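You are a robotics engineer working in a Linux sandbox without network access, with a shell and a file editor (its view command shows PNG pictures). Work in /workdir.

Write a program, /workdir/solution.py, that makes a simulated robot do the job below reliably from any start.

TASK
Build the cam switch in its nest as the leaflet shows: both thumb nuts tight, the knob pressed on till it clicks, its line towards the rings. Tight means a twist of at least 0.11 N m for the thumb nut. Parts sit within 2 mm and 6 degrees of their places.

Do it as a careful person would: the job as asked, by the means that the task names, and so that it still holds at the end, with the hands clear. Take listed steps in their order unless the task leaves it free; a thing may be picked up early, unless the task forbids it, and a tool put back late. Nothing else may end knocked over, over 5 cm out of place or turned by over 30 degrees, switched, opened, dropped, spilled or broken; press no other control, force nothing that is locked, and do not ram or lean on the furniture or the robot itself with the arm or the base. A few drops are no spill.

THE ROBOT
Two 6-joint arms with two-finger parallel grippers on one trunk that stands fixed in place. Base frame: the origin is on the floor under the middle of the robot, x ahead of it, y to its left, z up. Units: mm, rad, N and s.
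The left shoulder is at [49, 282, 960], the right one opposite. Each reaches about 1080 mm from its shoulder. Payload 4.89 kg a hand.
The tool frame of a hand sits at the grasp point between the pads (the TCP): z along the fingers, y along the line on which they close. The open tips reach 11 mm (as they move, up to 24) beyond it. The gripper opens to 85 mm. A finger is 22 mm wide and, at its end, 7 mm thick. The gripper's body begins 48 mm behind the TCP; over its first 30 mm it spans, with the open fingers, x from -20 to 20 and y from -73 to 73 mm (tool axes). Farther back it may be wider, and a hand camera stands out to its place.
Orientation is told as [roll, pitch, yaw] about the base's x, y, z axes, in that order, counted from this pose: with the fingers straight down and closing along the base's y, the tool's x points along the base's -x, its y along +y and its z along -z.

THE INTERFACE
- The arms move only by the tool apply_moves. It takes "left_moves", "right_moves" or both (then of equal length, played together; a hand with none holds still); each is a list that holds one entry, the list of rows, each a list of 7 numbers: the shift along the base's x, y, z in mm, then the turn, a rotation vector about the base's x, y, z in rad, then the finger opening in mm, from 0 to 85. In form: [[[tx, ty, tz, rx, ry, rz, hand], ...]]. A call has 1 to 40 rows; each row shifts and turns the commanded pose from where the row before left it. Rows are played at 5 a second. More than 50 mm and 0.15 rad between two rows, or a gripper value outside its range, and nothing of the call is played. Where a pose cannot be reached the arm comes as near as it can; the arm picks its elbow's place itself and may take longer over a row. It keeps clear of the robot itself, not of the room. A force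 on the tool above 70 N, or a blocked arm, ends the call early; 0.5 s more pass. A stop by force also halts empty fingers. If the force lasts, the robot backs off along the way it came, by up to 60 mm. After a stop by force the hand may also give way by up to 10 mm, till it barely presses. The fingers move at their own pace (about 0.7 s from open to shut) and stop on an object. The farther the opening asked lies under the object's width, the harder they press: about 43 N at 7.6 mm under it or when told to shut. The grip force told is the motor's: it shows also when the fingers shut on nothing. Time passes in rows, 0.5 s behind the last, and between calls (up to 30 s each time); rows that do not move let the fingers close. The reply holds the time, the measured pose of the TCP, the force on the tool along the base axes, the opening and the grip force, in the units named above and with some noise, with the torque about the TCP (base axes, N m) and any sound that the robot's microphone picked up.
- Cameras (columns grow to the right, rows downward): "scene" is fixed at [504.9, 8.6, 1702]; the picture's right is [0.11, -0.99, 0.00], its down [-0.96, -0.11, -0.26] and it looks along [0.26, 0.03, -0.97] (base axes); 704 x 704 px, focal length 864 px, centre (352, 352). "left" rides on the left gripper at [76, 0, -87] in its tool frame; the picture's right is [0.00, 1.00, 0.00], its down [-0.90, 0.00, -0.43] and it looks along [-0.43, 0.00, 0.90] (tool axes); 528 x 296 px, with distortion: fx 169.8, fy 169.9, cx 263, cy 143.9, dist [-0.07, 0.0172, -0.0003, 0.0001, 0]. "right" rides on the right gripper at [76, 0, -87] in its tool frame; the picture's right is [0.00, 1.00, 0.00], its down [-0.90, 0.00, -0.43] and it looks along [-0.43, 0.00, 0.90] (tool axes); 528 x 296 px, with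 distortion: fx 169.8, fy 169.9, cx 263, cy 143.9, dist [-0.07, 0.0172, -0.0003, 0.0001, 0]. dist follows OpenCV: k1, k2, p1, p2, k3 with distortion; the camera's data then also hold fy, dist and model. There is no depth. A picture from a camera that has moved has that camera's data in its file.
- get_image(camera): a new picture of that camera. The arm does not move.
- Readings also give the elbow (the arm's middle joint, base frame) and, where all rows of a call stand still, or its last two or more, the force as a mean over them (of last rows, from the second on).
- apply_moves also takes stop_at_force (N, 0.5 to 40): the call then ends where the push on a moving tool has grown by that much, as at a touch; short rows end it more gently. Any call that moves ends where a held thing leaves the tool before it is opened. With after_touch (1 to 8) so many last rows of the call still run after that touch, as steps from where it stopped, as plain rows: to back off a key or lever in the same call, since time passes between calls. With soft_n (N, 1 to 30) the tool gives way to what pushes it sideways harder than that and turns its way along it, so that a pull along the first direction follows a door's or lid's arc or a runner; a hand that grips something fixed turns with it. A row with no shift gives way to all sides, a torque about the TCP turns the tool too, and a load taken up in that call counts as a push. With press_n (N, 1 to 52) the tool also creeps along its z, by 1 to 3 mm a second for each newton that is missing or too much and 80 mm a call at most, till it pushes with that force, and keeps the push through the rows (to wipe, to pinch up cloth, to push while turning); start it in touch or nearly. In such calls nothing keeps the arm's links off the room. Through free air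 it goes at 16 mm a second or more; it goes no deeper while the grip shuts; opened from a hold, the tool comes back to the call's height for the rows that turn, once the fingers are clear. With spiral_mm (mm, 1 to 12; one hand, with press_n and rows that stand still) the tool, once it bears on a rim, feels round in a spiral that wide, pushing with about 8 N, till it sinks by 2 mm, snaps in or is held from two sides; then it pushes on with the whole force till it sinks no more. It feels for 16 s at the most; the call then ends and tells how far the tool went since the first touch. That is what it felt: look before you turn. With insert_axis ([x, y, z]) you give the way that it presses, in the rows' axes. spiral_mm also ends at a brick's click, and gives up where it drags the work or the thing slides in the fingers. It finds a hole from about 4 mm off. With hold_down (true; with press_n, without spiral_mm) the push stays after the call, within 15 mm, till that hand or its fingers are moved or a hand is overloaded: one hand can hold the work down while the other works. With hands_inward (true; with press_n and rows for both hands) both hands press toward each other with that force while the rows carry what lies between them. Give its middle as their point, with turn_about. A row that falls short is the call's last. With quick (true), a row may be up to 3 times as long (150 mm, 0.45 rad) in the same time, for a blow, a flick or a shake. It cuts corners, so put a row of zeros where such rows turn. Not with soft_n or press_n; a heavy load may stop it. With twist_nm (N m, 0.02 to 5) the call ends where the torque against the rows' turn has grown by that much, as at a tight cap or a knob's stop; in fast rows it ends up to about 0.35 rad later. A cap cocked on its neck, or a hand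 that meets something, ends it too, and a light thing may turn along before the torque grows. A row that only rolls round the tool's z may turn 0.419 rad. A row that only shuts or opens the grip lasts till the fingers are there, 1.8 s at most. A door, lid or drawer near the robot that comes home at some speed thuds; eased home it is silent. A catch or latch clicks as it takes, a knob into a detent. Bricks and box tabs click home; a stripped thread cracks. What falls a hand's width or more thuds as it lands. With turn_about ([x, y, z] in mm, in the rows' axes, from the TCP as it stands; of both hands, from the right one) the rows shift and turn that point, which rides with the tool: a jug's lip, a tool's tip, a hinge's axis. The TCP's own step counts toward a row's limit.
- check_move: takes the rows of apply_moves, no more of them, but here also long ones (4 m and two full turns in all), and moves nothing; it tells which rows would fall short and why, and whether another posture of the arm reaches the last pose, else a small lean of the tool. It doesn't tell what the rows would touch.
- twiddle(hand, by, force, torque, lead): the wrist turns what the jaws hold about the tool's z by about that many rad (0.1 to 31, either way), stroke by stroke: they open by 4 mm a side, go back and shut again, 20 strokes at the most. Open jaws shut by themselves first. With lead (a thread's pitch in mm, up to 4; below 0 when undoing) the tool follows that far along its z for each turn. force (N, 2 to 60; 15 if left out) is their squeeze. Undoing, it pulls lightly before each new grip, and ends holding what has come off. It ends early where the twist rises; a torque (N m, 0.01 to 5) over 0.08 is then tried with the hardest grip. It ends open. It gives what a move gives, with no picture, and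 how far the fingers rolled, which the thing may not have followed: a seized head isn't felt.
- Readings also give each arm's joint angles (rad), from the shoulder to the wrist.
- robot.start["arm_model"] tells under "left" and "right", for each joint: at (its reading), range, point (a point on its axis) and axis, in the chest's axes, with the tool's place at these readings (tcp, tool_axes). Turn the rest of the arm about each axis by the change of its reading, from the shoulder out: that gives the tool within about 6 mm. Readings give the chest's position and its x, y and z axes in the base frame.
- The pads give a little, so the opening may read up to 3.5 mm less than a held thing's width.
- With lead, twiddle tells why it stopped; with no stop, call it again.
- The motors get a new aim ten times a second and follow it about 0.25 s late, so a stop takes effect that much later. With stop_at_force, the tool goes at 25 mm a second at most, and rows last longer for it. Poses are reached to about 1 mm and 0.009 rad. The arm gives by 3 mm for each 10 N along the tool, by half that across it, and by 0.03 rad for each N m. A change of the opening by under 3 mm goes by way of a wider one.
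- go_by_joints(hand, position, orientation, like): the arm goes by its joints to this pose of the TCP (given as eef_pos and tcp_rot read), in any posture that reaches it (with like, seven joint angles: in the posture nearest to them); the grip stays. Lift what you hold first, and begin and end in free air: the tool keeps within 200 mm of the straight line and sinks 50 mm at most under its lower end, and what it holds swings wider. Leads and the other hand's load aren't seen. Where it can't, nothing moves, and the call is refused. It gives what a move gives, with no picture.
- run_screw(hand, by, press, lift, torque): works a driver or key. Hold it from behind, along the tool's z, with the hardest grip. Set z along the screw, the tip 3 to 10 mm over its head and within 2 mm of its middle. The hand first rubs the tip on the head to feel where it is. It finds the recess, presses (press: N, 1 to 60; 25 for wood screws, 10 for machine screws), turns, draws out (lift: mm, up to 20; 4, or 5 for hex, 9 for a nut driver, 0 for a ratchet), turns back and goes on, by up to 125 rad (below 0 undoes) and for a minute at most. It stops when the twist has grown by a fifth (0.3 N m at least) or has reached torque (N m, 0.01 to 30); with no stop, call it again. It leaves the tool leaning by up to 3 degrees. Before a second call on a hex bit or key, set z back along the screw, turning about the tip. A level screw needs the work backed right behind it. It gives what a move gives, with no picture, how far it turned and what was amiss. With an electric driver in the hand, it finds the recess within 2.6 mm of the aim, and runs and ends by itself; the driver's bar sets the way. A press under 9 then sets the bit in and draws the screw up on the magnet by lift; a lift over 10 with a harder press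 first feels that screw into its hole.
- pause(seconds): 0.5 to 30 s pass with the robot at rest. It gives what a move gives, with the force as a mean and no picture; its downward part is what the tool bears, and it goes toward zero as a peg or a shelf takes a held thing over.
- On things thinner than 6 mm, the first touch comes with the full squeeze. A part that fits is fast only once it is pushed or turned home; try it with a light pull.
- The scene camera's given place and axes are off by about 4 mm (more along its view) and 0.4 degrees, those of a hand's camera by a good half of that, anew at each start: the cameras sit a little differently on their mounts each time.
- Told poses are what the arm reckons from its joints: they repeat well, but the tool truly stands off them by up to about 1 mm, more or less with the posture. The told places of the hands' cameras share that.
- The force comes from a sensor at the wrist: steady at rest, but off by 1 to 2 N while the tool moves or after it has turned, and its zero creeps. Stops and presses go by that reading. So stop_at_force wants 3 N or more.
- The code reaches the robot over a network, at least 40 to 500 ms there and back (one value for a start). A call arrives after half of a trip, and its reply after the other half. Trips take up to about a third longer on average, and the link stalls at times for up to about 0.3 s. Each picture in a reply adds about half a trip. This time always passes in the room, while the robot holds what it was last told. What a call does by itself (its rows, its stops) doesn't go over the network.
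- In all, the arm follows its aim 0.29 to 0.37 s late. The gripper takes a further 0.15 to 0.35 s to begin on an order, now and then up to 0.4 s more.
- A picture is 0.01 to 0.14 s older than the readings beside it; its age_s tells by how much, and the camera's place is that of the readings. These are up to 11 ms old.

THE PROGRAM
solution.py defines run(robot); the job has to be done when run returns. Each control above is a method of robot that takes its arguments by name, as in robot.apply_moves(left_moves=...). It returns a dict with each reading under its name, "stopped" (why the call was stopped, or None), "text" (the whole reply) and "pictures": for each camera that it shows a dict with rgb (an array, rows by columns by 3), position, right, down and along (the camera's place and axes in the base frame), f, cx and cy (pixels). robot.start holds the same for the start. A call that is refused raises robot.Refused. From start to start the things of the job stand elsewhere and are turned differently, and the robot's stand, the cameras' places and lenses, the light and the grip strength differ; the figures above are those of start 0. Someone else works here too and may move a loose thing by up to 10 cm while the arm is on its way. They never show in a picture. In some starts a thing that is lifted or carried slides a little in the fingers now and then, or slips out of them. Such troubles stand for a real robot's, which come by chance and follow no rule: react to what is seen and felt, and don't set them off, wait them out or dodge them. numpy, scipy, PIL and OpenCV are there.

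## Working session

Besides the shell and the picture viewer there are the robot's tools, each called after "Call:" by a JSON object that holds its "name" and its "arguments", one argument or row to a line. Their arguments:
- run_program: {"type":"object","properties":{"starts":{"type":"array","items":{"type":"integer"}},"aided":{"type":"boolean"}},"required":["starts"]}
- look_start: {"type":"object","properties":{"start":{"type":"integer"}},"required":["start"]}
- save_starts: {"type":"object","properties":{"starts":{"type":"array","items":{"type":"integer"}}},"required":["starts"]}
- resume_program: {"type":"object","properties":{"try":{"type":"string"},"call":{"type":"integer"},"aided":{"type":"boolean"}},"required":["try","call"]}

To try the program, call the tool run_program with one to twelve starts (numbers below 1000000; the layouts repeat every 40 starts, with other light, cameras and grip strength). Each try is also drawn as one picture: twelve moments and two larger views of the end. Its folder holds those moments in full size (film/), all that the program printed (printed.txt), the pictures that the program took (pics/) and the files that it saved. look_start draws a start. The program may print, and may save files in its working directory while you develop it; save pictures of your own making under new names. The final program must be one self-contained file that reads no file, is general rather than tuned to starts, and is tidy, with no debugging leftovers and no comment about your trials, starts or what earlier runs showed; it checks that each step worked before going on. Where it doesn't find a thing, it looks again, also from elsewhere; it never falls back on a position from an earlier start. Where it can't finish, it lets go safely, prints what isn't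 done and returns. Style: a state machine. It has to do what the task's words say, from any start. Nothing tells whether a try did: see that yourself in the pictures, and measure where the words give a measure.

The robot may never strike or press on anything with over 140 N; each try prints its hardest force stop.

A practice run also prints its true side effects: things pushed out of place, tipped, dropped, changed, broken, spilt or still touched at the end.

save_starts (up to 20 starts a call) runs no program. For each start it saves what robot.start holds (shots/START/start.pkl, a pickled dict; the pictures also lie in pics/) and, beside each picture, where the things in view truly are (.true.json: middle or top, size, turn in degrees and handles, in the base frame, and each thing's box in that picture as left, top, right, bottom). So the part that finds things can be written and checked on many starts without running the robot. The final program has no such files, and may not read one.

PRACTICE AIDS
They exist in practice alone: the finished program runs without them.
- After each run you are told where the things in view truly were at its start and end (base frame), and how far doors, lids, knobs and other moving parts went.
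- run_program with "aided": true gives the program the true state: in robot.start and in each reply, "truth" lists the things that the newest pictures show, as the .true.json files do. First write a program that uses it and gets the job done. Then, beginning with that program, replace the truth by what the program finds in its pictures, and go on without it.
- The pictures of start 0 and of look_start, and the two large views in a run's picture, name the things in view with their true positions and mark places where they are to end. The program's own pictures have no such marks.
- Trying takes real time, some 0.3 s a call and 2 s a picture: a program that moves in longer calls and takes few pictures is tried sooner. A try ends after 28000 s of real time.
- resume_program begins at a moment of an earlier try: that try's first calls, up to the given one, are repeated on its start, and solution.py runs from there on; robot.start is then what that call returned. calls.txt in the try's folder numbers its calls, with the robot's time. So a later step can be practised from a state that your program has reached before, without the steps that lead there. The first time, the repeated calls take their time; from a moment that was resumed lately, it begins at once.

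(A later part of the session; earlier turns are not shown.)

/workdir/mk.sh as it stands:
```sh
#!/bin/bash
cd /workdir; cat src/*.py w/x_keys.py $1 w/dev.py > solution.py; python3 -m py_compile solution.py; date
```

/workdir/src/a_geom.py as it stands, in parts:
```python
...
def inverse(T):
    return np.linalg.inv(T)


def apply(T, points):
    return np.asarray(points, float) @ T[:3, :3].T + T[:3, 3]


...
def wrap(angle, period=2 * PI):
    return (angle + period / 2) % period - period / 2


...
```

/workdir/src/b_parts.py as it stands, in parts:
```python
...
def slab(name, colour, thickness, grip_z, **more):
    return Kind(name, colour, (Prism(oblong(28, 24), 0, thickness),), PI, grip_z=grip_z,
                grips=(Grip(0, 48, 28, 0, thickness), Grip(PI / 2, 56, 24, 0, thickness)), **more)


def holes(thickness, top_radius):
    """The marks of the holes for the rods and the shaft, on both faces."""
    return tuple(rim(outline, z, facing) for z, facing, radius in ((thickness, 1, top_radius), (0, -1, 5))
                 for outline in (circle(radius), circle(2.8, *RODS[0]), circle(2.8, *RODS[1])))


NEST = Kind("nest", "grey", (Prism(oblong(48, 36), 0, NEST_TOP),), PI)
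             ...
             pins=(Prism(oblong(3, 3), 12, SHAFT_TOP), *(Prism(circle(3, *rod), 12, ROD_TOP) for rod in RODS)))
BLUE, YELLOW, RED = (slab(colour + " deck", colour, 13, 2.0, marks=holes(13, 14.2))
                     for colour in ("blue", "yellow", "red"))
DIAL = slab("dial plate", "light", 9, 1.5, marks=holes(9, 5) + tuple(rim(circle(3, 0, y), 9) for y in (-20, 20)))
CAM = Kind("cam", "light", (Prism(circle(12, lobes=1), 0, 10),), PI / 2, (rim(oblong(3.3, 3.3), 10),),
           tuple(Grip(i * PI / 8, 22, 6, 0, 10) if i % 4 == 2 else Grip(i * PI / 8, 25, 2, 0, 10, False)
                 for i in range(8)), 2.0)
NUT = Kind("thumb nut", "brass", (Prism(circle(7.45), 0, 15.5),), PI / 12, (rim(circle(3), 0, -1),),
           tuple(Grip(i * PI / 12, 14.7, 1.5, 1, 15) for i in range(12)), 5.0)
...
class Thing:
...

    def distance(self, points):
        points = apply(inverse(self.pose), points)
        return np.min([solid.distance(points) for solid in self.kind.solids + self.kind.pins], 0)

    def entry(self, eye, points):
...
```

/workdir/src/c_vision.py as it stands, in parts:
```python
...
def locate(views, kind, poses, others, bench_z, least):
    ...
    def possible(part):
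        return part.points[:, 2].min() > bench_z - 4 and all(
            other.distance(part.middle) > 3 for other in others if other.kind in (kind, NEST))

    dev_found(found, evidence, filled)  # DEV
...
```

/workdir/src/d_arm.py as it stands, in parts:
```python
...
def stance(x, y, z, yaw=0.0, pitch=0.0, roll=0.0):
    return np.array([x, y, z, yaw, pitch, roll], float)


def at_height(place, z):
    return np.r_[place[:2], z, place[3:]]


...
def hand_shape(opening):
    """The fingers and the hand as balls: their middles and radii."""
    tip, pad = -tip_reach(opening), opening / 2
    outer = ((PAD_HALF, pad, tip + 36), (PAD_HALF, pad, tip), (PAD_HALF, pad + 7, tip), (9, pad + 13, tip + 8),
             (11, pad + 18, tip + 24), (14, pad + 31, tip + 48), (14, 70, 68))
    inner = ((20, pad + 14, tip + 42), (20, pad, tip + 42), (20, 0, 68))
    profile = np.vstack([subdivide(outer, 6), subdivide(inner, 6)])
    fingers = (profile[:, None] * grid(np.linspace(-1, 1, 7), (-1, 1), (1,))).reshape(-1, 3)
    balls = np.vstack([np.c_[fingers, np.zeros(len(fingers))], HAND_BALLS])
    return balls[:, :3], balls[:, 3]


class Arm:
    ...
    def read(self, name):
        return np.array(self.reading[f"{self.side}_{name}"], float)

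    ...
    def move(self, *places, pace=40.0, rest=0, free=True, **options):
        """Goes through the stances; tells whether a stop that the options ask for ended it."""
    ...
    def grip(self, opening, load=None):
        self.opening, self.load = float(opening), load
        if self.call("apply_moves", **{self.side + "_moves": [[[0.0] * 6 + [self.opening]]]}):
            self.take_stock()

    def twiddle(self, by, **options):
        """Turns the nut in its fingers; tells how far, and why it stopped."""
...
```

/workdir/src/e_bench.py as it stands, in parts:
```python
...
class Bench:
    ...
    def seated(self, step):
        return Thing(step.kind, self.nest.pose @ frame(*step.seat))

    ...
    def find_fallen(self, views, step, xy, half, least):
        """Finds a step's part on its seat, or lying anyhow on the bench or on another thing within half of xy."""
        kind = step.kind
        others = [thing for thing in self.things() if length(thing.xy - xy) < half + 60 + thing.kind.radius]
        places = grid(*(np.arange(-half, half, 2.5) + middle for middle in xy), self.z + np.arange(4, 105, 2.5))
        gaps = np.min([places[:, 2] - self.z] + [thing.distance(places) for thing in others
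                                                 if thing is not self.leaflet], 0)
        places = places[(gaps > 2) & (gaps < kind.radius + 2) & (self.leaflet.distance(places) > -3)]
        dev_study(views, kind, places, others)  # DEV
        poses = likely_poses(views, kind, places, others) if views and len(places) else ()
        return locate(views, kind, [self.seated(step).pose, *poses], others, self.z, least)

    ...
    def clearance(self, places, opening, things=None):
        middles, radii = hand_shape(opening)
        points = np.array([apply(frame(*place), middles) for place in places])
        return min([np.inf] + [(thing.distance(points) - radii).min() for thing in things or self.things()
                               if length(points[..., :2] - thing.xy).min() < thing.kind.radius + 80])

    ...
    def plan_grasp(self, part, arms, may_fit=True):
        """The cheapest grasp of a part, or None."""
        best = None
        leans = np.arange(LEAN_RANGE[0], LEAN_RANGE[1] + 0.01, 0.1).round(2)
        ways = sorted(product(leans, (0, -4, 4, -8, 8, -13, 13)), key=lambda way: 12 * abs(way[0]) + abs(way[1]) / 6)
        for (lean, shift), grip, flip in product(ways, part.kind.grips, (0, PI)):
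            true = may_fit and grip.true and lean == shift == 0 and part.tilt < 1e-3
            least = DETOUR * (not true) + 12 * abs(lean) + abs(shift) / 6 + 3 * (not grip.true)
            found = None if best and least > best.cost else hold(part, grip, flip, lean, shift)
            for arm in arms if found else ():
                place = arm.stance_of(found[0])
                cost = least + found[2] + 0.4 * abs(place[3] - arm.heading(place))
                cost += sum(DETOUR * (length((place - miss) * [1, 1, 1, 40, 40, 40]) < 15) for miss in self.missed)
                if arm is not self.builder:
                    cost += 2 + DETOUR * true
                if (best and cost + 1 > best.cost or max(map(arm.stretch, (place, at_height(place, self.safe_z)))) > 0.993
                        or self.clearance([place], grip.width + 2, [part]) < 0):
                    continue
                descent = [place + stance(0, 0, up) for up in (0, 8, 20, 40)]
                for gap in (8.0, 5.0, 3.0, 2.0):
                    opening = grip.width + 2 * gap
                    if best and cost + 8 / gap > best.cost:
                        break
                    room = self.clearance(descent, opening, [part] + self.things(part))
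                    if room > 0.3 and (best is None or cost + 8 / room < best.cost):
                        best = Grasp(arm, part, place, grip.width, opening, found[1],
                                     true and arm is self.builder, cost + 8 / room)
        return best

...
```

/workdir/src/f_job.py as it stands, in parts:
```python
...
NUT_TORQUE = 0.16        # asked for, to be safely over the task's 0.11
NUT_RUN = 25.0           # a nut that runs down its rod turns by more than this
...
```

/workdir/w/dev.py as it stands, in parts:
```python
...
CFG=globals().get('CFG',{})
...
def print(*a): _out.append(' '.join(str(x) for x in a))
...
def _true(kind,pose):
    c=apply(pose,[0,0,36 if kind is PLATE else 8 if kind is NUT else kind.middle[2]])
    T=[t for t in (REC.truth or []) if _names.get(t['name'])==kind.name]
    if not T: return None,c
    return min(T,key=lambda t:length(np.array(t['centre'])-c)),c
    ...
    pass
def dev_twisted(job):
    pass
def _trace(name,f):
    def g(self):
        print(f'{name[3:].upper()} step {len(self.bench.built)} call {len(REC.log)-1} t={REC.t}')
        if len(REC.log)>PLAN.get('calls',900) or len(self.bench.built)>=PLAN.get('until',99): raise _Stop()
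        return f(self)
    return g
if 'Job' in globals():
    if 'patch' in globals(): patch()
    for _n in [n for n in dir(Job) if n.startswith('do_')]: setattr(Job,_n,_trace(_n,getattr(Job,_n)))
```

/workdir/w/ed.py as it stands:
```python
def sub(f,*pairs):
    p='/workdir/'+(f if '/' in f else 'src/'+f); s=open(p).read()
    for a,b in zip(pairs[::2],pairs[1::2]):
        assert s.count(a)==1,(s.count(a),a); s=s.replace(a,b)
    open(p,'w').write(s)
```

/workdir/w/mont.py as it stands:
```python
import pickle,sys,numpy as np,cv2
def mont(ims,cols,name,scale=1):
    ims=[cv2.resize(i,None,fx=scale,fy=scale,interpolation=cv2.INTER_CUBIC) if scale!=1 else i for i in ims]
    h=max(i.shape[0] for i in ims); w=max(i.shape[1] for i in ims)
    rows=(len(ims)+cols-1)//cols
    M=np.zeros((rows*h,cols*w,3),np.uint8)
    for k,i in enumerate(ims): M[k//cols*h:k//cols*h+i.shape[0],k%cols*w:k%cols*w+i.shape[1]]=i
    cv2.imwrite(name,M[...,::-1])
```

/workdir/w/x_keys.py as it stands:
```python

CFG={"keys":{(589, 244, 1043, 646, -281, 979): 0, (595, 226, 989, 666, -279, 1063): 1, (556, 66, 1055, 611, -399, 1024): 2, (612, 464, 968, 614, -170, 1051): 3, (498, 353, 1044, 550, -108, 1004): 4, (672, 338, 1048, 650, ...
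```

```bash
cd /workdir && cat w/t_scene.py w/t3.py w/lib.py w/drops.py w/brief.sh; ls runs
```

```text
exec(open('w/lib.py').read())
class R: pass
for i in range(20):
    r=R(); r.start=pickle.load(open(f'shots/{i}/start.pkl','rb')); v=View(r.start['pictures']['scene'])
    T=json.load(open(f'shots/{i}/pics/000_scene.true.json'))['things']
    t0=time.time()
    b=Bench([Arm(r,s) for s in('left','right')]); b.take_in(v); n=b.nest
    msg=f'{i} nest {n.xy} {np.degrees(yaw_of(n.pose)):.0f} {n.score:.2f} leaf {b.leaflet.score:.2f} {time.time()-t0:.1f}s'; sc={}
    for t in T:
        if t['name'] not in names: continue
        k=names[t['name']]; p=np.array(t['centre'][:2])
        f=min([f for f in b.loose if f.kind is k],key=lambda f:length(f.xy-p),default=None)
        if f is None or length(f.xy-p)>22: msg+=f' MISS {k.name}'; continue
        e=np.degrees(wrap(yaw_of(f.pose)-np.radians(t['yaw']),k.period))
        sc[k.name[:3]]=min(sc.get(k.name[:3],9),round(f.score,2))
        if abs(e)>10: msg+=f' YAW {k.name} {e:.0f}'
    print(msg,list(sc.values()))
    t0=time.time(); out=[]
    for st in STEPS:
        P=[(b.plan_grasp(p,b.arms),p) for p in b.loose if p.kind is st.kind]
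        if P:
            g,p=min(P,key=lambda x:x[0].cost if x[0] else 999)
            out.append('NONE' if g is None else f'{g.cost:.0f}{"" if g.exact else g.arm.side[0]}{"" if g.opening-g.width==16 else "/%d"%(g.opening-g.width)}'); b.loose.remove(p)
        b.built.append(b.seated(st))
    print('    ',b.builder.side,out,f'{time.time()-t0:.1f}s', 'stretch',max(b.builder.stretch(stance(*b.seated(s).xy,b.z+140,0)) for s in STEPS).round(3))
exec(open('w/lib.py').read())
def dev_found(found,evidence,filled):
    global C; C=[f'{np.degrees(p.tilt):.0f}/{p.score:.2f}/{evidence(p):.0f}/{filled(p):.2f}' for p in sorted(found,key=evidence)[::-1][:3]]
for run,call,V,kind,places,others,T in studies(sys.argv[1]):
    if len(sys.argv)>2 and sys.argv[2] not in kind.name: continue
    t0=time.time()
    nest=[o for o in others if o.kind is NEST]; seeds=[]
    if nest:
        n=sum(length(o.xy-nest[0].xy)<26 for o in others)-1
        seeds=[nest[0].pose@frame(*STEPS[n].seat)]
    p=locate(V,kind,seeds+list(likely_poses(V,kind,places,others)),others,730,0.55 if len(places)>30000 else 0.66 if kind.dim else 0.75)
    t=min(T,key=lambda t:length(np.array(t['centre'][:2])-places[:,:2].mean(0))) if T else None
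    c=None if p is None else apply(p.pose,[0,0,36 if kind is PLATE else kind.middle[2]])
    bad=p is None or t is None or length(c-t['centre'])>2.5 or (abs(np.degrees(p.tilt)-t['tilt'])>10 and not(kind is CAM and abs(180-np.degrees(p.tilt)-t['tilt'])<10))
    if t is None: continue
    print('BAD' if bad else 'ok',run[3:],'W' if len(places)>30000 else '',call,kind.name,'true',t and (t['centre'],t['tilt']),'->',p and (np.round(c-t['centre'],1).tolist(),round(np.degrees(p.tilt)),round(float(p.score),2)),C,f'{time.time()-t0:.1f}s')
import sys,pickle,json,time,glob; sys.path.insert(0,'w')
from mont import mont
exec(''.join(open(f).read() for f in sorted(glob.glob('src/*.py'))))
names={'shaft plate':PLATE,'blue contact deck':BLUE,'red contact deck':RED,'yellow contact deck':YELLOW,'dial plate':DIAL,'switch cam':CAM,'thumb nut':NUT,'bar knob':KNOB}
np.set_printoptions(suppress=True,precision=2,linewidth=200)
def hit(v,uv,z):
    r=least_squares(lambda p:v.project(np.r_[p,z])-uv,v.pose[:2,3]+v.pose[:2,2]*30); return r.x
def overlay(v,sets,scale=4,box=None):
    uvs=[v.project(s) for s in sets]
    if box is None:
        a=np.vstack(uvs); c=(a.min(0)+a.max(0))/2; h=(a.max(0)-a.min(0)).max()/2+10; box=(c[0]-h,c[1]-h,2*h); scale=380/(2*h)
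    M=np.array([[scale,0,-box[0]*scale],[0,scale,-box[1]*scale]])
    im=cv2.warpAffine(np.uint8(v.rgb),M,(int(box[2]*scale),)*2,flags=cv2.INTER_CUBIC)
    for k,uv in enumerate(uvs):
        for p in (uv-box[:2])*scale: cv2.circle(im,tuple(np.int32(p*8)),10,[(255,0,255),(0,255,255),(255,255,0)][k%3],-1,cv2.LINE_AA,3)
    return im
import re,copy
KINDS={k.name:k for k in (NEST,PLATE,BLUE,RED,YELLOW,DIAL,CAM,NUT,KNOB,LEAFLET)}
class _R: pass
def views_of(run):
    L=pickle.load(open(run+'/log.pkl','rb')); txt=open(run+'/dev.txt').read()
    r=_R(); r.start=L[0][2]; arms={s:Arm(r,s) for s in('left','right')}
    for m in re.finditer(r'calibrated (\w+) \d+ \[(.*?)\]',txt):
        arms[m[1]].camera=arms[m[1]].camera@frame(*np.array(m[2].split(),float)/[1,1,1,1e3,1e3,1e3]); arms[m[1]].calibrated=True
    states=[(int(m[3]),m[1],int(m[2])) for m in re.finditer(r'^([A-Z]+) step (\d+) call (\d+)',txt,re.M)]
    for i,(n,k,rep) in enumerate(L):
        for s in arms:
            if s+'_moves' in k or k.get('hand')==s: arms[s].reading=rep
        if n=='get_image' and k['camera']!='scene':
            a=arms[k['camera']]; st=[s for s in states if s[0]<i][-1]
            yield i,st[1],st[2],View(rep['pictures'][a.side],a.pose@a.camera,165),rep.get("truth"),copy.copy(a)
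def true_thing(t):
    k=names[t['name']]; return Thing(k,frame(*t['centre'][:2],t['centre'][2]-(36 if k is PLATE else 8 if k is NUT else np.floor(k.middle[2])),np.radians(t['yaw'])))
def studies(pattern):
    for f in sorted(glob.glob(pattern+'/extra.pkl')):
        for e in pickle.load(open(f,'rb')):
            if e[0]=='study':
                yield f.split('/')[1],e[1],[View(p,p['pose'],165) for p in e[2]],KINDS[e[3]],np.float64(e[4]),[Thing(KINDS[n],p) for n,p in e[5]],[t for t in e[6] or [] if names.get(t['name']) is KINDS[e[3]]]
import sys,re,glob
for f in sorted(glob.glob(sys.argv[1]+'/dev.txt')):
    out=[];step=None
    for l in open(f):
        m=re.match(r'([A-Z]+) step (\d+) call (\d+)',l)
        if m:
            if m[2]!=step: step=m[2]; out.append(f'\n  s{step}:')
            call=m[3]
            if m[1] in('SEARCH','SHIFT'): out.append(m[1].lower())
        elif 'dropped on purpose' in l: out.append(f'DROP@{call}')
        elif re.match(r'[a-z]+: ',l): out.append('!'+call+'('+re.sub(r'the (left|right) hand |the ','',l.strip())[:48]+')')
        elif l.startswith('   study'): out.append(f'study@{call}')
        elif l.startswith('   studied'):
            m=re.search(r'\] (\S+) (\S+) (\S+) \| true-est (?:\(\[(.*)\], (\S+), (\S+)\))?',l)
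            e=max(abs(float(x)) for x in m[4].split(',')) if m[4] else 99
            out[-1]+=f'[{float(m[3]):.0f}/{m[6]} z{float(m[2])-730:.0f} s{m[1]}'+(f' E{e:.0f}' if e>2.5 else '')+']'
        elif 'CRASH' in l: out.append('CRASH')
    t=' '.join(out)
    t=re.sub(r'DROP@\d+ study@\d+\[\d/0 z\d+ s0\.[789]\d\]','ok',t); t=re.sub(r'DROP@\d+ study@\d+\[\d/0 z\d+ s1\.00\]','ok',t)
    t=re.sub(r'\n  (s\d+:(?: ok| shift)*) (?=\n)',r' \1',t)
    print(f.split('/')[1],t)
#!/bin/bash
grep -vE "^(CHOOSE|MEASURE|GRASP|VERIFY|INSERT|INSPECT|SURVEY|RECOVER)|gripped|calibrated" $1/dev.txt | cut -c1-${2:-210}
002_start0
003_start0
004_start0
005_start0
006_start0
007_start0
007_start19
007_start9
008_start0
009_start0
010_start1
010_start11
010_start13
010_start15
010_start17
010_start18
010_start19
010_start2
010_start3
010_start4
010_start5
010_start6
011_start1
011_start10
011_start11
011_start12
011_start14
011_start15
011_start16
011_start19
011_start2
011_start4
011_start7
011_start8
012_start0
012_start1
012_start13
012_start14
012_start16
012_start19
012_start3
012_start4
012_start5
012_start6
012_start8
012_start9
```

```bash
cd /workdir && python3 - <<'E'
exec(open('w/ed.py').read())
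sub('b_parts.py','''    def distance(self, points):
        points = apply(inverse(self.pose), points)
        return np.min([solid.distance(points) for solid in self.kind.solids + self.kind.pins], 0)
''','''    def distance(self, points, pins=True):
        points = apply(inverse(self.pose), points)
        return np.min([solid.distance(points) for solid in self.kind.solids + self.kind.pins * pins], 0)
''')
sub('e_bench.py','''                if (best and cost + 1 > best.cost or max(map(arm.stretch, (place, at_height(place, self.safe_z)))) > 0.993
                        or self.clearance([place], grip.width + 2, [part]) < 0):
                    continue
''','''                if best and cost + 1 > best.cost or max(map(arm.stretch, (place, at_height(place, self.safe_z)))) > 0.993:
                    continue
                if part.distance(apply(found[0], hand_shape(grip.width + 2)[0]), pins=False).min() < 0:
                    continue
''',
'''        places = places[(gaps > 2) & (gaps < kind.radius + 2) & (self.leaflet.distance(places) > -3)]
''','''        vain = np.any([thing.distance(places) < 0 for thing in [self.leaflet] + self.clutter], 0)
        places = places[(gaps > 2) & (gaps < kind.radius + 2) & ~vain]
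''')
sub('c_vision.py','''        return part.points[:, 2].min() > bench_z - 4 and all(
            other.distance(part.middle) > 3 for other in others if other.kind in (kind, NEST))
''','''        massive = [other for other in others if kind is not CAM or other.kind not in DECKS]
        return part.points[:, 2].min() > bench_z - 4 and all(
            other.distance((part.points + part.middle) / 2, pins=False).min() > (-4 if other.kind is NEST else 0)
            for other in massive)
''')
sub('b_parts.py','''BLUE, YELLOW, RED = (slab(colour + " deck", colour, 13, 2.0, marks=holes(13, 14.2))
                     for colour in ("blue", "yellow", "red"))
''','''BLUE, YELLOW, RED = DECKS = [slab(colour + " deck", colour, 13, 2.0, marks=holes(13, 14.2))
                             for colour in ("blue", "yellow", "red")]
''')
E
python3 w/t_scene.py | grep -E "stretch|MISS|YAW"; python3 w/t3.py 'runs/012*' knob | cut -c1-220
```

```text
     left ['20l', '3', '3', '3', '15r', '3', '15r', '14l', '3', '17r', '3'] 2.9s stretch 0.944
     right ['21l', '3', '3', '2', '3', '14l', '3', '3', '3', '3', '3'] 1.0s stretch 0.888
     right ['20r', '14r', '3', '3', '3', '15l', '17r', '3', '3', '3', '3'] 2.1s stretch 0.925
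3 nest [775.88  98.75] 90 1.00 leaf 1.80 1.3s YAW cam 10 [0.88, 0.8, 0.84, 0.82, 0.88, 0.88, 0.92, 0.92]
     left ['20l', '3', '3', '3', '3', '3', '14l', '3', '3', '3', '3'] 2.4s stretch 0.873
     left ['20l', '2', '3', '3', '3', '3', '3', '3', '3', '3', '3'] 1.5s stretch 0.815
     left ['21l', '18l', '3', '3', '3', '2', '17r', '3', '3', '17r', '3'] 2.7s stretch 0.98
     right ['21l', '3', '3', '14l', '15r', '2', '19l', '3', '3', '3', '3'] 1.3s stretch 0.943
7 nest [771.01  44.05] 90 1.00 leaf 1.77 1.3s YAW cam -36 [0.85, 0.87, 0.51, 0.79, 0.9, 0.9, 0.93, 0.95]
     left ['20l', '2', '3', '3', '3', '3', '14l', '3', '3', '14l', '15r'] 2.3s stretch 0.897
     left ['20l', '2', '3', '3', '3', '3', '15l', '15r', '3', '3', '3'] 2.2s stretch 1.005
9 nest [774.39 -52.32] 90 1.00 leaf 1.78 1.7s YAW yellow deck -87 [0.85, 0.84, 0.88, 0.69, 0.87, 0.9, 0.9, 0.78]
     right ['20r', '15l', '3', '2', '3', '3', '3', '3', '3', '3', '3'] 1.3s stretch 0.874
10 nest [813.83  -7.04] 90 1.00 leaf 1.74 1.5s YAW cam 11 [0.86, 0.76, 0.85, 0.84, 0.84, 0.89, 0.9, 0.78]
     right ['21r', '15l', '3', '14l', '3', '3', '16r', '3', '3', '15r', '3'] 3.0s stretch 0.941
     left ['20l', '3', '3', '3', '15r', '3', '18r', '3', '3', '16r', '3'] 2.8s stretch 0.977
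12 nest [817.47  -8.6 ] 90 0.99 leaf 1.85 1.7s YAW cam -19 [0.82, 0.85, 0.83, 0.78, 0.89, 0.89, 0.92, 0.73]
     right ['21r', '15l', '3', '3', '3', '14r', '3', '3', '3', '3', '3'] 2.1s stretch 0.944
     left ['22l', '3', '15r', '2', '15r', '3', '18l', '3', '3', '3', '3'] 1.6s stretch 0.977
     left ['19l', '2', '3', '3', '3', '3', '3', '3', '3', '3', '3'] 1.6s stretch 0.802
     left ['20l', '3', '3', '2', '3', '2', '3', '3', '3', '3', '3'] 1.5s stretch 0.89
16 nest [768.12 -10.14] 90 1.00 leaf 1.76 1.6s MISS shaft plate MISS red deck [0.84, 0.87, 0.75, 0.89, 0.92, 0.88]
     right ['21l', '3', '3', '3', '3', '3', '3', '3', '3', '3'] 2.0s stretch 0.891
     left ['20l', '3', '3', '3', '3', '3', '15r', '3', '3', '3', '3'] 2.1s stretch 0.863
     left ['20l', '3', '3', '2', '3', '3', '15r', '3', '3', '14l', '4'] 7.2s stretch 0.895
     right ['20r', '2', '15l', '15l', '16r', '16l', '20r/6', '3', '3', '3', '3'] 5.5s stretch 1.007
ok _start0  683 knob true ([625.0, 2.0, 746.0], 90) -> ([-0.2, -1.1, -0.3], 92, 0.73) ['92/0.73/66/0.93', '90/0.71/58/0.95', '175/0.39/-30/0.88'] 3.3s
ok _start0  703 knob true ([660.0, 19.0, 743.0], 0) -> ([-0.0, 0.2, 0.4], 1, 0.82) ['1/0.82/127/0.94', '171/0.48/-7/0.92', '86/0.42/-26/0.89'] 3.9s
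BAD _start0 W 725 knob true ([527.0, 295.0, 11.0], 115) -> ([298.1, -293.4, 734.9], 95, 0.64) ['95/0.64/16/0.79', '82/0.58/9/0.51', '82/0.58/9/0.51'] 4.8s
BAD _start0 W 789 knob true ([527.0, 295.0, 11.0], 115) -> None ['33/0.80/13/0.61', '144/0.62/7/0.77', '144/0.62/7/0.77'] 4.6s
BAD _start0 W 849 knob true ([527.0, 295.0, 11.0], 115) -> None ['167/0.71/15/0.83', '2/0.64/12/0.82', '10/0.56/6/0.80'] 4.3s
ok _start1  720 knob true ([842.0, 15.0, 743.0], 0) -> ([-0.4, -0.1, 0.9], 0, 0.85) ['0/0.85/126/0.94', '163/0.57/17/0.93', '68/0.50/0/0.94'] 3.5s
ok _start1  742 knob true ([896.0, -82.0, 743.0], 0) -> ([-0.2, 0.1, 0.8], 0, 0.84) ['0/0.84/124/0.96', '86/0.56/19/0.99', '158/0.49/-4/0.97'] 3.0s
ok _start1 W 771 knob true ([765.0, -10.0, 812.0], 0) -> ([0.4, 0.0, 0.7], 0, 0.93) ['0/0.93/156/0.91', '0/0.93/153/0.91', '17/0.58/25/0.90'] 4.3s
ok _start13  640 knob true ([781.0, -43.0, 741.0], 115) -> ([0.6, 0.2, 1.1], 116, 0.93) ['116/0.93/119/1.00', '116/0.93/114/1.00', '117/0.51/3/0.88'] 3.0s
ok _start13  661 knob true ([769.0, -30.0, 743.0], 0) -> ([-0.2, -0.6, 1.6], 0, 0.91) ['0/0.91/153/0.92', '88/0.59/32/0.86', '173/0.55/15/0.96'] 3.0s
ok _start13  683 knob true ([873.0, -20.0, 741.0], 115) -> ([0.2, -0.1, -0.5], 114, 0.74) ['114/0.74/62/0.98', '112/0.58/21/0.98', '146/0.52/4/0.99'] 3.4s
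ok _start13  704 knob true ([788.0, -32.0, 743.0], 0) -> ([0.1, -0.3, 1.5], 0, 0.9) ['0/0.90/148/0.92', '95/0.55/15/0.89', '14/0.52/8/0.88'] 3.2s
ok _start13 W 733 knob true ([865.0, 90.0, 812.0], 0) -> ([0.1, -0.5, 1.6], 0, 0.93) ['0/0.93/156/0.85', '0/0.92/153/0.85', '18/0.59/25/0.82'] 4.6s
ok _start14  600 knob true ([658.0, -49.0, 743.0], 0) -> ([-0.3, -0.3, 1.1], 0, 0.83) ['0/0.83/123/0.93', '4/0.77/100/0.96', '168/0.51/2/0.98'] 3.0s
BAD _start14 W 622 knob true ([710.0, 27.0, 743.0], 89) -> ([4.7, 25.9, 9.3], 171, 0.66) ['11/0.80/30/0.95', '83/0.62/23/0.90', '171/0.66/9/0.89'] 4.7s
BAD _start14 W 632 knob true ([710.0, 27.0, 743.0], 89) -> ([-1.4, 1.5, 0.9], 114, 0.64) ['114/0.64/34/0.85', '8/0.68/18/0.97', '86/0.57/11/0.90'] 4.7s
BAD _start14 W 644 knob true ([710.0, 27.0, 743.0], 89) -> None ['7/0.66/16/0.97', '74/0.56/6/0.94', '77/0.53/6/0.86'] 4.4s
BAD _start14 W 662 knob true ([707.0, 29.0, 743.0], 92) -> None ['52/0.58/12/0.92', '19/0.59/9/0.97', '18/0.57/6/0.52'] 4.4s
BAD _start14 W 672 knob true ([707.0, 29.0, 743.0], 92) -> ([8.8, 24.2, 10.7], 169, 0.58) ['11/0.60/10/0.96', '169/0.58/8/0.91', '5/0.53/3/0.93'] 4.5s
BAD _start14 W 684 knob true ([707.0, 29.0, 743.0], 92) -> None ['35/0.75/22/0.98', '149/0.61/9/0.82', '157/0.68/7/0.98'] 4.4s
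BAD _start14 W 694 knob true ([707.0, 29.0, 743.0], 92) -> None ['4/0.66/15/0.97', '165/0.57/11/0.86', '79/0.57/6/0.95'] 4.6s
ok _start19  819 knob true ([881.0, -184.0, 741.0], 115) -> ([-0.4, 0.2, 0.0], 113, 0.77) ['113/0.77/82/0.94', '51/0.50/-1/0.97', '164/0.46/-10/0.98'] 3.2s
ok _start19  839 knob true ([871.0, -181.0, 743.0], 0) -> ([-0.7, 0.0, 0.4], 1, 0.82) ['1/0.82/119/0.90', '1/0.82/118/0.90', '173/0.48/-5/0.94'] 3.2s
ok _start19  861 knob true ([1029.0, -211.0, 742.0], 102) -> ([-0.5, 0.0, -0.3], 104, 0.88) ['104/0.88/100/0.98', '126/0.64/27/0.99', '40/0.52/4/0.99'] 3.2s
ok _start19  881 knob true ([900.0, -216.0, 741.0], 115) -> ([-0.3, -0.1, -0.1], 114, 0.82) ['114/0.82/74/1.00', '148/0.62/31/1.00', '52/0.55/15/0.98'] 3.3s
ok _start19  901 knob true ([904.0, -195.0, 743.0], 0) -> ([-0.2, 0.4, 0.5], 0, 0.85) ['0/0.85/134/0.93', '10/0.54/13/0.94', '4/0.51/5/0.78'] 3.2s
ok _start19 W 930 knob true ([865.0, -10.0, 812.0], 0) -> ([0.0, 0.5, 0.4], 0, 0.86) ['0/0.86/132/0.91', '0/0.84/122/0.91', '116/0.57/15/0.73'] 4.7s
ok _start4  625 knob true ([925.0, 334.0, 743.0], 94) -> ([0.2, -0.0, -0.7], 94, 0.74) ['94/0.74/59/0.98', '93/0.63/35/0.98', '152/0.57/16/0.98'] 3.2s
ok _start4  645 knob true ([829.0, 369.0, 741.0], 115) -> ([0.4, -0.0, -0.4], 116, 0.8) ['116/0.80/72/0.95', '155/0.53/7/0.96', '101/0.47/-8/0.93'] 3.2s
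ok _start4  666 knob true ([824.0, 375.0, 743.0], 0) -> ([0.7, -0.5, 0.3], 0, 0.82) ['0/0.82/119/0.94', '7/0.49/-4/0.95', '168/0.47/-9/0.95'] 3.2s
ok _start4  688 knob true ([720.0, 377.0, 741.0], 115) -> ([0.5, -0.3, 0.1], 115, 0.77) ['115/0.77/70/0.96', '118/0.58/22/0.97', '118/0.58/22/0.97'] 3.1s
ok _start4  708 knob true ([721.0, 393.0, 743.0], 0) -> ([0.1, -0.6, 0.5], 0, 0.81) ['0/0.81/115/0.93', '172/0.49/-4/0.97', '93/0.48/-5/0.87'] 3.2s
ok _start4 W 737 knob true ([715.0, 90.0, 812.0], 0) -> ([0.3, -0.7, 0.2], 1, 0.89) ['1/0.89/140/0.87', '1/0.89/140/0.87', '133/0.55/9/0.86'] 4.7s
ok _start5  620 knob true ([800.0, 56.0, 746.0], 76) -> ([-0.2, 0.6, 0.1], 76, 0.86) ['76/0.86/103/0.94', '70/0.59/26/0.93', '152/0.48/-5/0.89'] 3.8s
ok _start5  635 knob true ([800.0, 57.0, 746.0], 76) -> ([-0.7, 0.2, -0.0], 75, 0.91) ['75/0.91/116/0.94', '75/0.85/96/0.93', '76/0.60/28/0.93'] 3.7s
ok _start5  650 knob true ([799.0, 57.0, 746.0], 76) -> ([0.2, 0.3, -0.0], 77, 0.87) ['77/0.87/104/0.92', '75/0.66/49/0.93', '164/0.53/7/0.88'] 3.6s
ok _start5  665 knob true ([800.0, 57.0, 746.0], 76) -> ([-0.4, 0.4, 0.3], 76, 0.85) ['76/0.85/94/0.93', '76/0.58/21/0.93', '165/0.50/1/0.89'] 3.8s
ok _start5  680 knob true ([800.0, 57.0, 746.0], 76) -> ([-0.0, 0.7, 0.1], 75, 0.88) ['75/0.88/93/0.93', '164/0.52/4/0.89', '105/0.44/-14/0.79'] 3.7s
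ok _start5  695 knob true ([800.0, 58.0, 746.0], 76) -> ([0.1, -0.0, 0.3], 76, 0.88) ['76/0.88/91/0.94', '76/0.86/87/0.94', '77/0.82/76/0.94'] 3.9s
ok _start5  710 knob true ([800.0, 58.0, 746.0], 76) -> ([0.2, 0.2, 0.2], 76, 0.91) ['76/0.91/99/0.94', '76/0.87/90/0.94', '76/0.86/86/0.94'] 3.8s
ok _start6  630 knob true ([708.0, -113.0, 741.0], 115) -> ([0.1, 0.0, 0.1], 115, 0.85) ['115/0.85/107/1.00', '143/0.46/-10/1.00', '86/0.47/-11/0.98'] 3.3s
ok _start6  650 knob true ([694.0, -118.0, 743.0], 0) -> ([0.4, 0.1, 0.7], 1, 0.84) ['1/0.84/127/0.97', '38/0.51/3/0.97', '175/0.46/-12/0.96'] 3.3s
ok _start6  672 knob true ([720.0, -142.0, 743.0], 0) -> ([0.2, 0.8, 0.8], 0, 0.87) ['0/0.87/136/0.96', '176/0.48/-5/0.97', '84/0.47/-10/0.96'] 3.2s
ok _start6 W 701 knob true ([815.0, -10.0, 812.0], 0) -> ([0.3, 0.7, 0.5], 0, 0.88) ['0/0.88/139/0.90', '0/0.88/136/0.90', '72/0.51/2/0.96'] 4.7s
ok _start9  624 knob true ([605.0, 59.0, 743.0], 0) -> ([-0.4, 0.2, 0.9], 0, 0.89) ['0/0.89/140/0.95', '179/0.51/4/0.96', '80/0.43/-23/0.96'] 3.1s
BAD _start9 W 646 knob true ([1074.0, -85.0, 11.0], 115) -> ([-301.3, -10.5, 736.5], 8, 0.57) ['167/0.76/14/0.94', '167/0.76/14/0.94', '8/0.57/10/0.92'] 4.2s
```

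```bash
cd /workdir && python3 - <<'E'
exec(open('w/ed.py').read())
sub('d_arm.py','(20, pad, tip + 42), (20, 0, 68))','(20, pad + 2, tip + 42), (20, 11, 68), (20, 0, 68))')
E
python3 w/t_scene.py | grep -E "stretch"; python3 w/t3.py 'runs/012*' > w/t3.out; grep -c ^ok w/t3.out; grep ^BAD w/t3.out | grep -v knob| cut -c1-200; python3 - <<'E'
import re,collections
D=collections.defaultdict(list)
for l in open('/workdir/w/t3.out'):
    if l.startswith('ok'):
        k=re.search(r'\d+ ([a-z ]+) true',l)[1]; m=re.search(r"\['\d+/(\S+?)/(\S+?)/",l); D[k,' W ' in l].append(int(m[2]))
for k in sorted(D): print(k,sorted(D[k])[:8],len(D[k]))
E
```

```text
     left ['5', '3', '3', '3', '15r', '3', '15r', '14l', '3', '17r', '3'] 1.5s stretch 0.944
     right ['16l', '3', '3', '2', '3', '14l', '3', '3', '3', '3', '3'] 0.4s stretch 0.888
     right ['4', '14r', '3', '3', '3', '15l', '17r', '3', '3', '3', '3'] 0.8s stretch 0.925
     left ['4', '3', '3', '3', '3', '3', '14l', '3', '3', '3', '3'] 1.5s stretch 0.873
     left ['4', '2', '3', '3', '3', '3', '3', '3', '3', '3', '3'] 0.2s stretch 0.815
     left ['16r', '18l', '3', '3', '3', '2', '17r', '3', '3', '17r', '3'] 1.7s stretch 0.98
     right ['17l', '3', '3', '14l', '15r', '2', '19l', '3', '3', '3', '3'] 1.4s stretch 0.943
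     left ['4', '2', '3', '3', '3', '3', '14l', '3', '3', '14l', '15r'] 0.7s stretch 0.897
     left ['4', '2', '3', '3', '3', '3', '15l', '15r', '3', '3', '3'] 0.5s stretch 1.005
     right ['15r', '15l', '3', '2', '3', '3', '3', '3', '3', '3', '3'] 0.3s stretch 0.874
     right ['16l', '15l', '3', '14l', '3', '3', '16r', '3', '3', '15r', '3'] 1.2s stretch 0.941
     left ['5', '3', '3', '3', '15r', '3', '18r', '3', '3', '16r', '3'] 1.5s stretch 0.977
     right ['16l', '15l', '3', '3', '3', '14r', '3', '3', '3', '3', '3'] 0.3s stretch 0.944
     left ['21l', '3', '15r', '2', '15r', '3', '18l', '3', '3', '3', '3'] 1.6s stretch 0.977
     left ['4', '2', '3', '3', '3', '3', '3', '3', '3', '3', '3'] 0.2s stretch 0.802
     left ['5', '3', '3', '2', '3', '2', '3', '3', '3', '3', '3'] 0.2s stretch 0.89
     right ['16l', '3', '3', '3', '3', '3', '3', '3', '3', '3'] 0.6s stretch 0.891
     left ['4', '3', '3', '3', '3', '3', '15r', '3', '3', '3', '3'] 0.4s stretch 0.863
     left ['4', '3', '3', '2', '3', '3', '15r', '3', '3', '14l', '4'] 4.4s stretch 0.895
     right ['4', '2', '15l', '15l', '16r', '16l', '20r/6', '3', '3', '3', '3'] 2.9s stretch 1.007
Still running in the background as job /tmp/bash_jobs.1000/fb5e20659223 (pid 4041).
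```

```bash
cd /workdir && cat w/calls.py; grep -h -B1 -A3 twiddle runs/010_start1/dev.txt runs/010_start2/dev.txt | cut -c1-260 | head -50; cat w/t3.out | wc -l
```

```text
import pickle,sys,numpy as np
np.set_printoptions(suppress=True,precision=2,linewidth=200)
L=pickle.load(open(f'runs/{sys.argv[1]}/log.pkl','rb'))
for i in range(int(sys.argv[2]),int(sys.argv[3])+1):
    n,k,r=L[i]
    s=k.get('hand') or ('left' if 'left_moves' in k else 'right' if 'right_moves' in k else None)
    if not s: print(i,n); continue
    rows=np.array(k.get(s+'_moves',[[[0]*7]])[0])
    print(i,n[:7],s[0],len(rows),rows[:,:3].sum(0),rows[-1,6].round(1),{a:b for a,b in k.items() if 'moves' not in a and a!='hand'},'->',r[s+'_eef_pos'],'F',r[s+'_ft_force'],'w',r[s+'_grip_width'],r[s+'_gripper_force'],(r['stopped'] or '')[:70])
TIGHTEN step 8 call 219 t=379.1
  [220 twiddle t=440.8] {'fingers rolled': 17.104, 'strokes': 6}
   twiddled foot 70.6 [748.5  10.4] [0.002, 0.003, -2.185] F [-1.2  0.6 -1. ] T [-0.06 -0.22 -0.02] w 23.3 
  [221 twiddle t=501.2] {'fingers rolled': 15.708, 'strokes': 6}
   twiddled foot 68.9 [749.1   9.6] [0.002, -0.005, -2.19] F [-1.3  0.7 -0.7] T [-0.05 -0.24  0.  ] w 23.3 
  [222 twiddle t=539.1] {'fingers rolled': 4.974, 'strokes': 4, 'stopped': 'it turns too hard, or the strokes slip, at about 0.14 N m'}
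   twiddled foot 69.0 [749.3   9.4] [-0.005, -0.011, -1.566] F [-1.4  0.5 -1.4] T [-0.04 -0.22 -0.01] w 24.1 stop
VERIFY step 8 call 223 t=540.7
   seated thumb nut [749.02   9.94] 1.00 | true-est ([-0.0, 0.1, -0.1], 1.0, 0)
CHOOSE step 9 call 225 t=543.0
--
TIGHTEN step 9 call 238 t=569.1
  [239 twiddle t=632.2] {'fingers rolled': 17.279, 'strokes': 7}
   twiddled foot 71.0 [781.1 -30.2] [-0.004, -0.003, -2.355] F [-1.6  1.  -0.6] T [-0.11 -0.29 -0.02] w 23.3 
  [240 twiddle t=693.6] {'fingers rolled': 15.708, 'strokes': 6}
   twiddled foot 69.3 [780.4 -30.3] [-0.005, 0.007, -2.358] F [-1.4  1.  -1. ] T [-0.07 -0.26 -0.02] w 23.3 
  [241 twiddle t=733.5] {'fingers rolled': 5.079, 'strokes': 4, 'stopped': 'it turns too hard, or the strokes slip, at about 0.14 N m'}
   twiddled foot 70.0 [780.7 -29.9] [0.004, 0.013, -1.854] F [-1.6 -0.3 -0.5] T [ 0.07 -0.29 -0.03] w 23.3 stop
VERIFY step 9 call 242 t=735.1
   seated thumb nut [781.02 -30.06] 1.00 | true-est ([-0.0, 0.1, -0.1], -6.0, 0)
CHOOSE step 10 call 244 t=737.4
--
FINISH step 11 call 263 t=766.9
wall {'apply_moves': 612, 'get_image': 96, 'twiddle': 1015} cpu 10 FINISH step 11 call 263 t=766.9
--
TIGHTEN step 8 call 443 t=963.5
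  [444 twiddle t=984.1] {'fingers rolled': 1.571, 'strokes': 2, 'stopped': 'the grip shut on nothing'}
   twiddled foot 72.5 [799.2 -39.9] [0.004, -0.003, 0.784] F [0.  1.3 1.8] T [-0.21  0.04 -0.01] w 0.0 stop
VERIFY step 8 call 445 t=985.3
   seated thumb nut [799.13 -40.11] 1.00 | true-est ([-39.1, -21.9, -69.4], 5.0, 90)
CHOOSE step 9 call 447 t=987.7
--
TIGHTEN step 9 call 460 t=1011.6
  [461 twiddle t=1075.4] {'fingers rolled': 17.279, 'strokes': 7}
   twiddled foot 70.3 [830.7 -80.7] [-0.004, 0.0, -2.36] F [ 0.  -1.2 -0.9] T [ 0.21 -0.04  0.01] w 22.8 
  [462 twiddle t=1137.6] {'fingers rolled': 15.708, 'strokes': 6}
   twiddled foot 68.9 [830.5 -80. ] [0.0, -0.009, -2.358] F [-1.  -1.4  0. ] T [ 0.28 -0.1   0.04] w 22.8 
  [463 twiddle t=1183.4] {'fingers rolled': 5.166, 'strokes': 5, 'stopped': 'the twist at the wrist rose to the torque asked for'}
   twiddled foot 68.4 [830.6 -79.9] [-0.004, 0.0, -0.538] F [-0.4 -0.1  0.3] T [ 0.01 -0.04  0.01] w 22.5 stop
VERIFY step 9 call 464 t=1185.2
   seated thumb nut [831.13 -80.11] 1.00 | true-est ([-0.1, 0.1, -0.4], -6.0, 0)
CHOOSE step 10 call 466 t=1187.9
--
FINISH step 11 call 485 t=1224.1
wall {'apply_moves': 1113, 'get_image': 224, 'twiddle': 621} cpu 35 FINISH step 11 call 485 t=1224.1
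164
```

```bash
cd /workdir && python3 - <<'E'
exec(open('w/ed.py').read())
sub('w/dev.py','''def dev_twisted(job):
    pass
''','''def dev_twisted(job):
    way=PLAN.get('twist',{}).pop(len(job.bench.built),0); arm=job.arm
    if not way or not job.fast: return
    def nut():
        REC.get_image(camera=arm.side); t,_=_true(NUT,job.bench.seated(job.step).pose); return t and (t['yaw'],t['centre'][2])
    print('   TWIST',way,'before',nut())
    arm.move(rest=2); arm.grip(0); arm.move(rest=2,free=False); t0=arm.read('torque')[2]; y0=arm.read('tcp_rot')[2]; out=[(0,0,nut())]
    for i in range(8):
        arm.move(arm.stance+stance(0,0,0,-way*(0.01 if i<4 else 0.03)),rest=2,free=False)
        out.append((round(np.degrees(wrap(arm.read('tcp_rot')[2]-y0)),1),round(arm.read('torque')[2]-t0,2),nut()))
    print('   TWIST',way,'grip',arm.read('gripper_force'),' '.join(f'{a}:{b}:{c and c[0]}' for a,b,c in out))
    arm.grip(26)
    if way<0:
        print('   TWIST again',arm.twiddle(NUT_RUN,torque=NUT_TORQUE),nut())
''')
E
cat > w/x_b.py <<'E'
CFG['all']={'twist':{8:1,9:-1},'calls':1100}
E
./mk.sh w/x_b.py; cat /tmp/bash_jobs.1000/fb5e20659223/stdout | tail -40
```

```text
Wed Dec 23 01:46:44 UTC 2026
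     left ['5', '3', '3', '3', '15r', '3', '15r', '14l', '3', '17r', '3'] 1.5s stretch 0.944
     right ['16l', '3', '3', '2', '3', '14l', '3', '3', '3', '3', '3'] 0.4s stretch 0.888
     right ['4', '14r', '3', '3', '3', '15l', '17r', '3', '3', '3', '3'] 0.8s stretch 0.925
     left ['4', '3', '3', '3', '3', '3', '14l', '3', '3', '3', '3'] 1.5s stretch 0.873
     left ['4', '2', '3', '3', '3', '3', '3', '3', '3', '3', '3'] 0.2s stretch 0.815
     left ['16r', '18l', '3', '3', '3', '2', '17r', '3', '3', '17r', '3'] 1.7s stretch 0.98
     right ['17l', '3', '3', '14l', '15r', '2', '19l', '3', '3', '3', '3'] 1.4s stretch 0.943
     left ['4', '2', '3', '3', '3', '3', '14l', '3', '3', '14l', '15r'] 0.7s stretch 0.897
     left ['4', '2', '3', '3', '3', '3', '15l', '15r', '3', '3', '3'] 0.5s stretch 1.005
     right ['15r', '15l', '3', '2', '3', '3', '3', '3', '3', '3', '3'] 0.3s stretch 0.874
     right ['16l', '15l', '3', '14l', '3', '3', '16r', '3', '3', '15r', '3'] 1.2s stretch 0.941
     left ['5', '3', '3', '3', '15r', '3', '18r', '3', '3', '16r', '3'] 1.5s stretch 0.977
     right ['16l', '15l', '3', '3', '3', '14r', '3', '3', '3', '3', '3'] 0.3s stretch 0.944
     left ['21l', '3', '15r', '2', '15r', '3', '18l', '3', '3', '3', '3'] 1.6s stretch 0.977
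     left ['4', '2', '3', '3', '3', '3', '3', '3', '3', '3', '3'] 0.2s stretch 0.802
     left ['5', '3', '3', '2', '3', '2', '3', '3', '3', '3', '3'] 0.2s stretch 0.89
     right ['16l', '3', '3', '3', '3', '3', '3', '3', '3', '3'] 0.6s stretch 0.891
     left ['4', '3', '3', '3', '3', '3', '15r', '3', '3', '3', '3'] 0.4s stretch 0.863
     left ['4', '3', '3', '2', '3', '3', '15r', '3', '3', '14l', '4'] 4.4s stretch 0.895
     right ['4', '2', '15l', '15l', '16r', '16l', '20r/6', '3', '3', '3', '3'] 2.9s stretch 1.007
```

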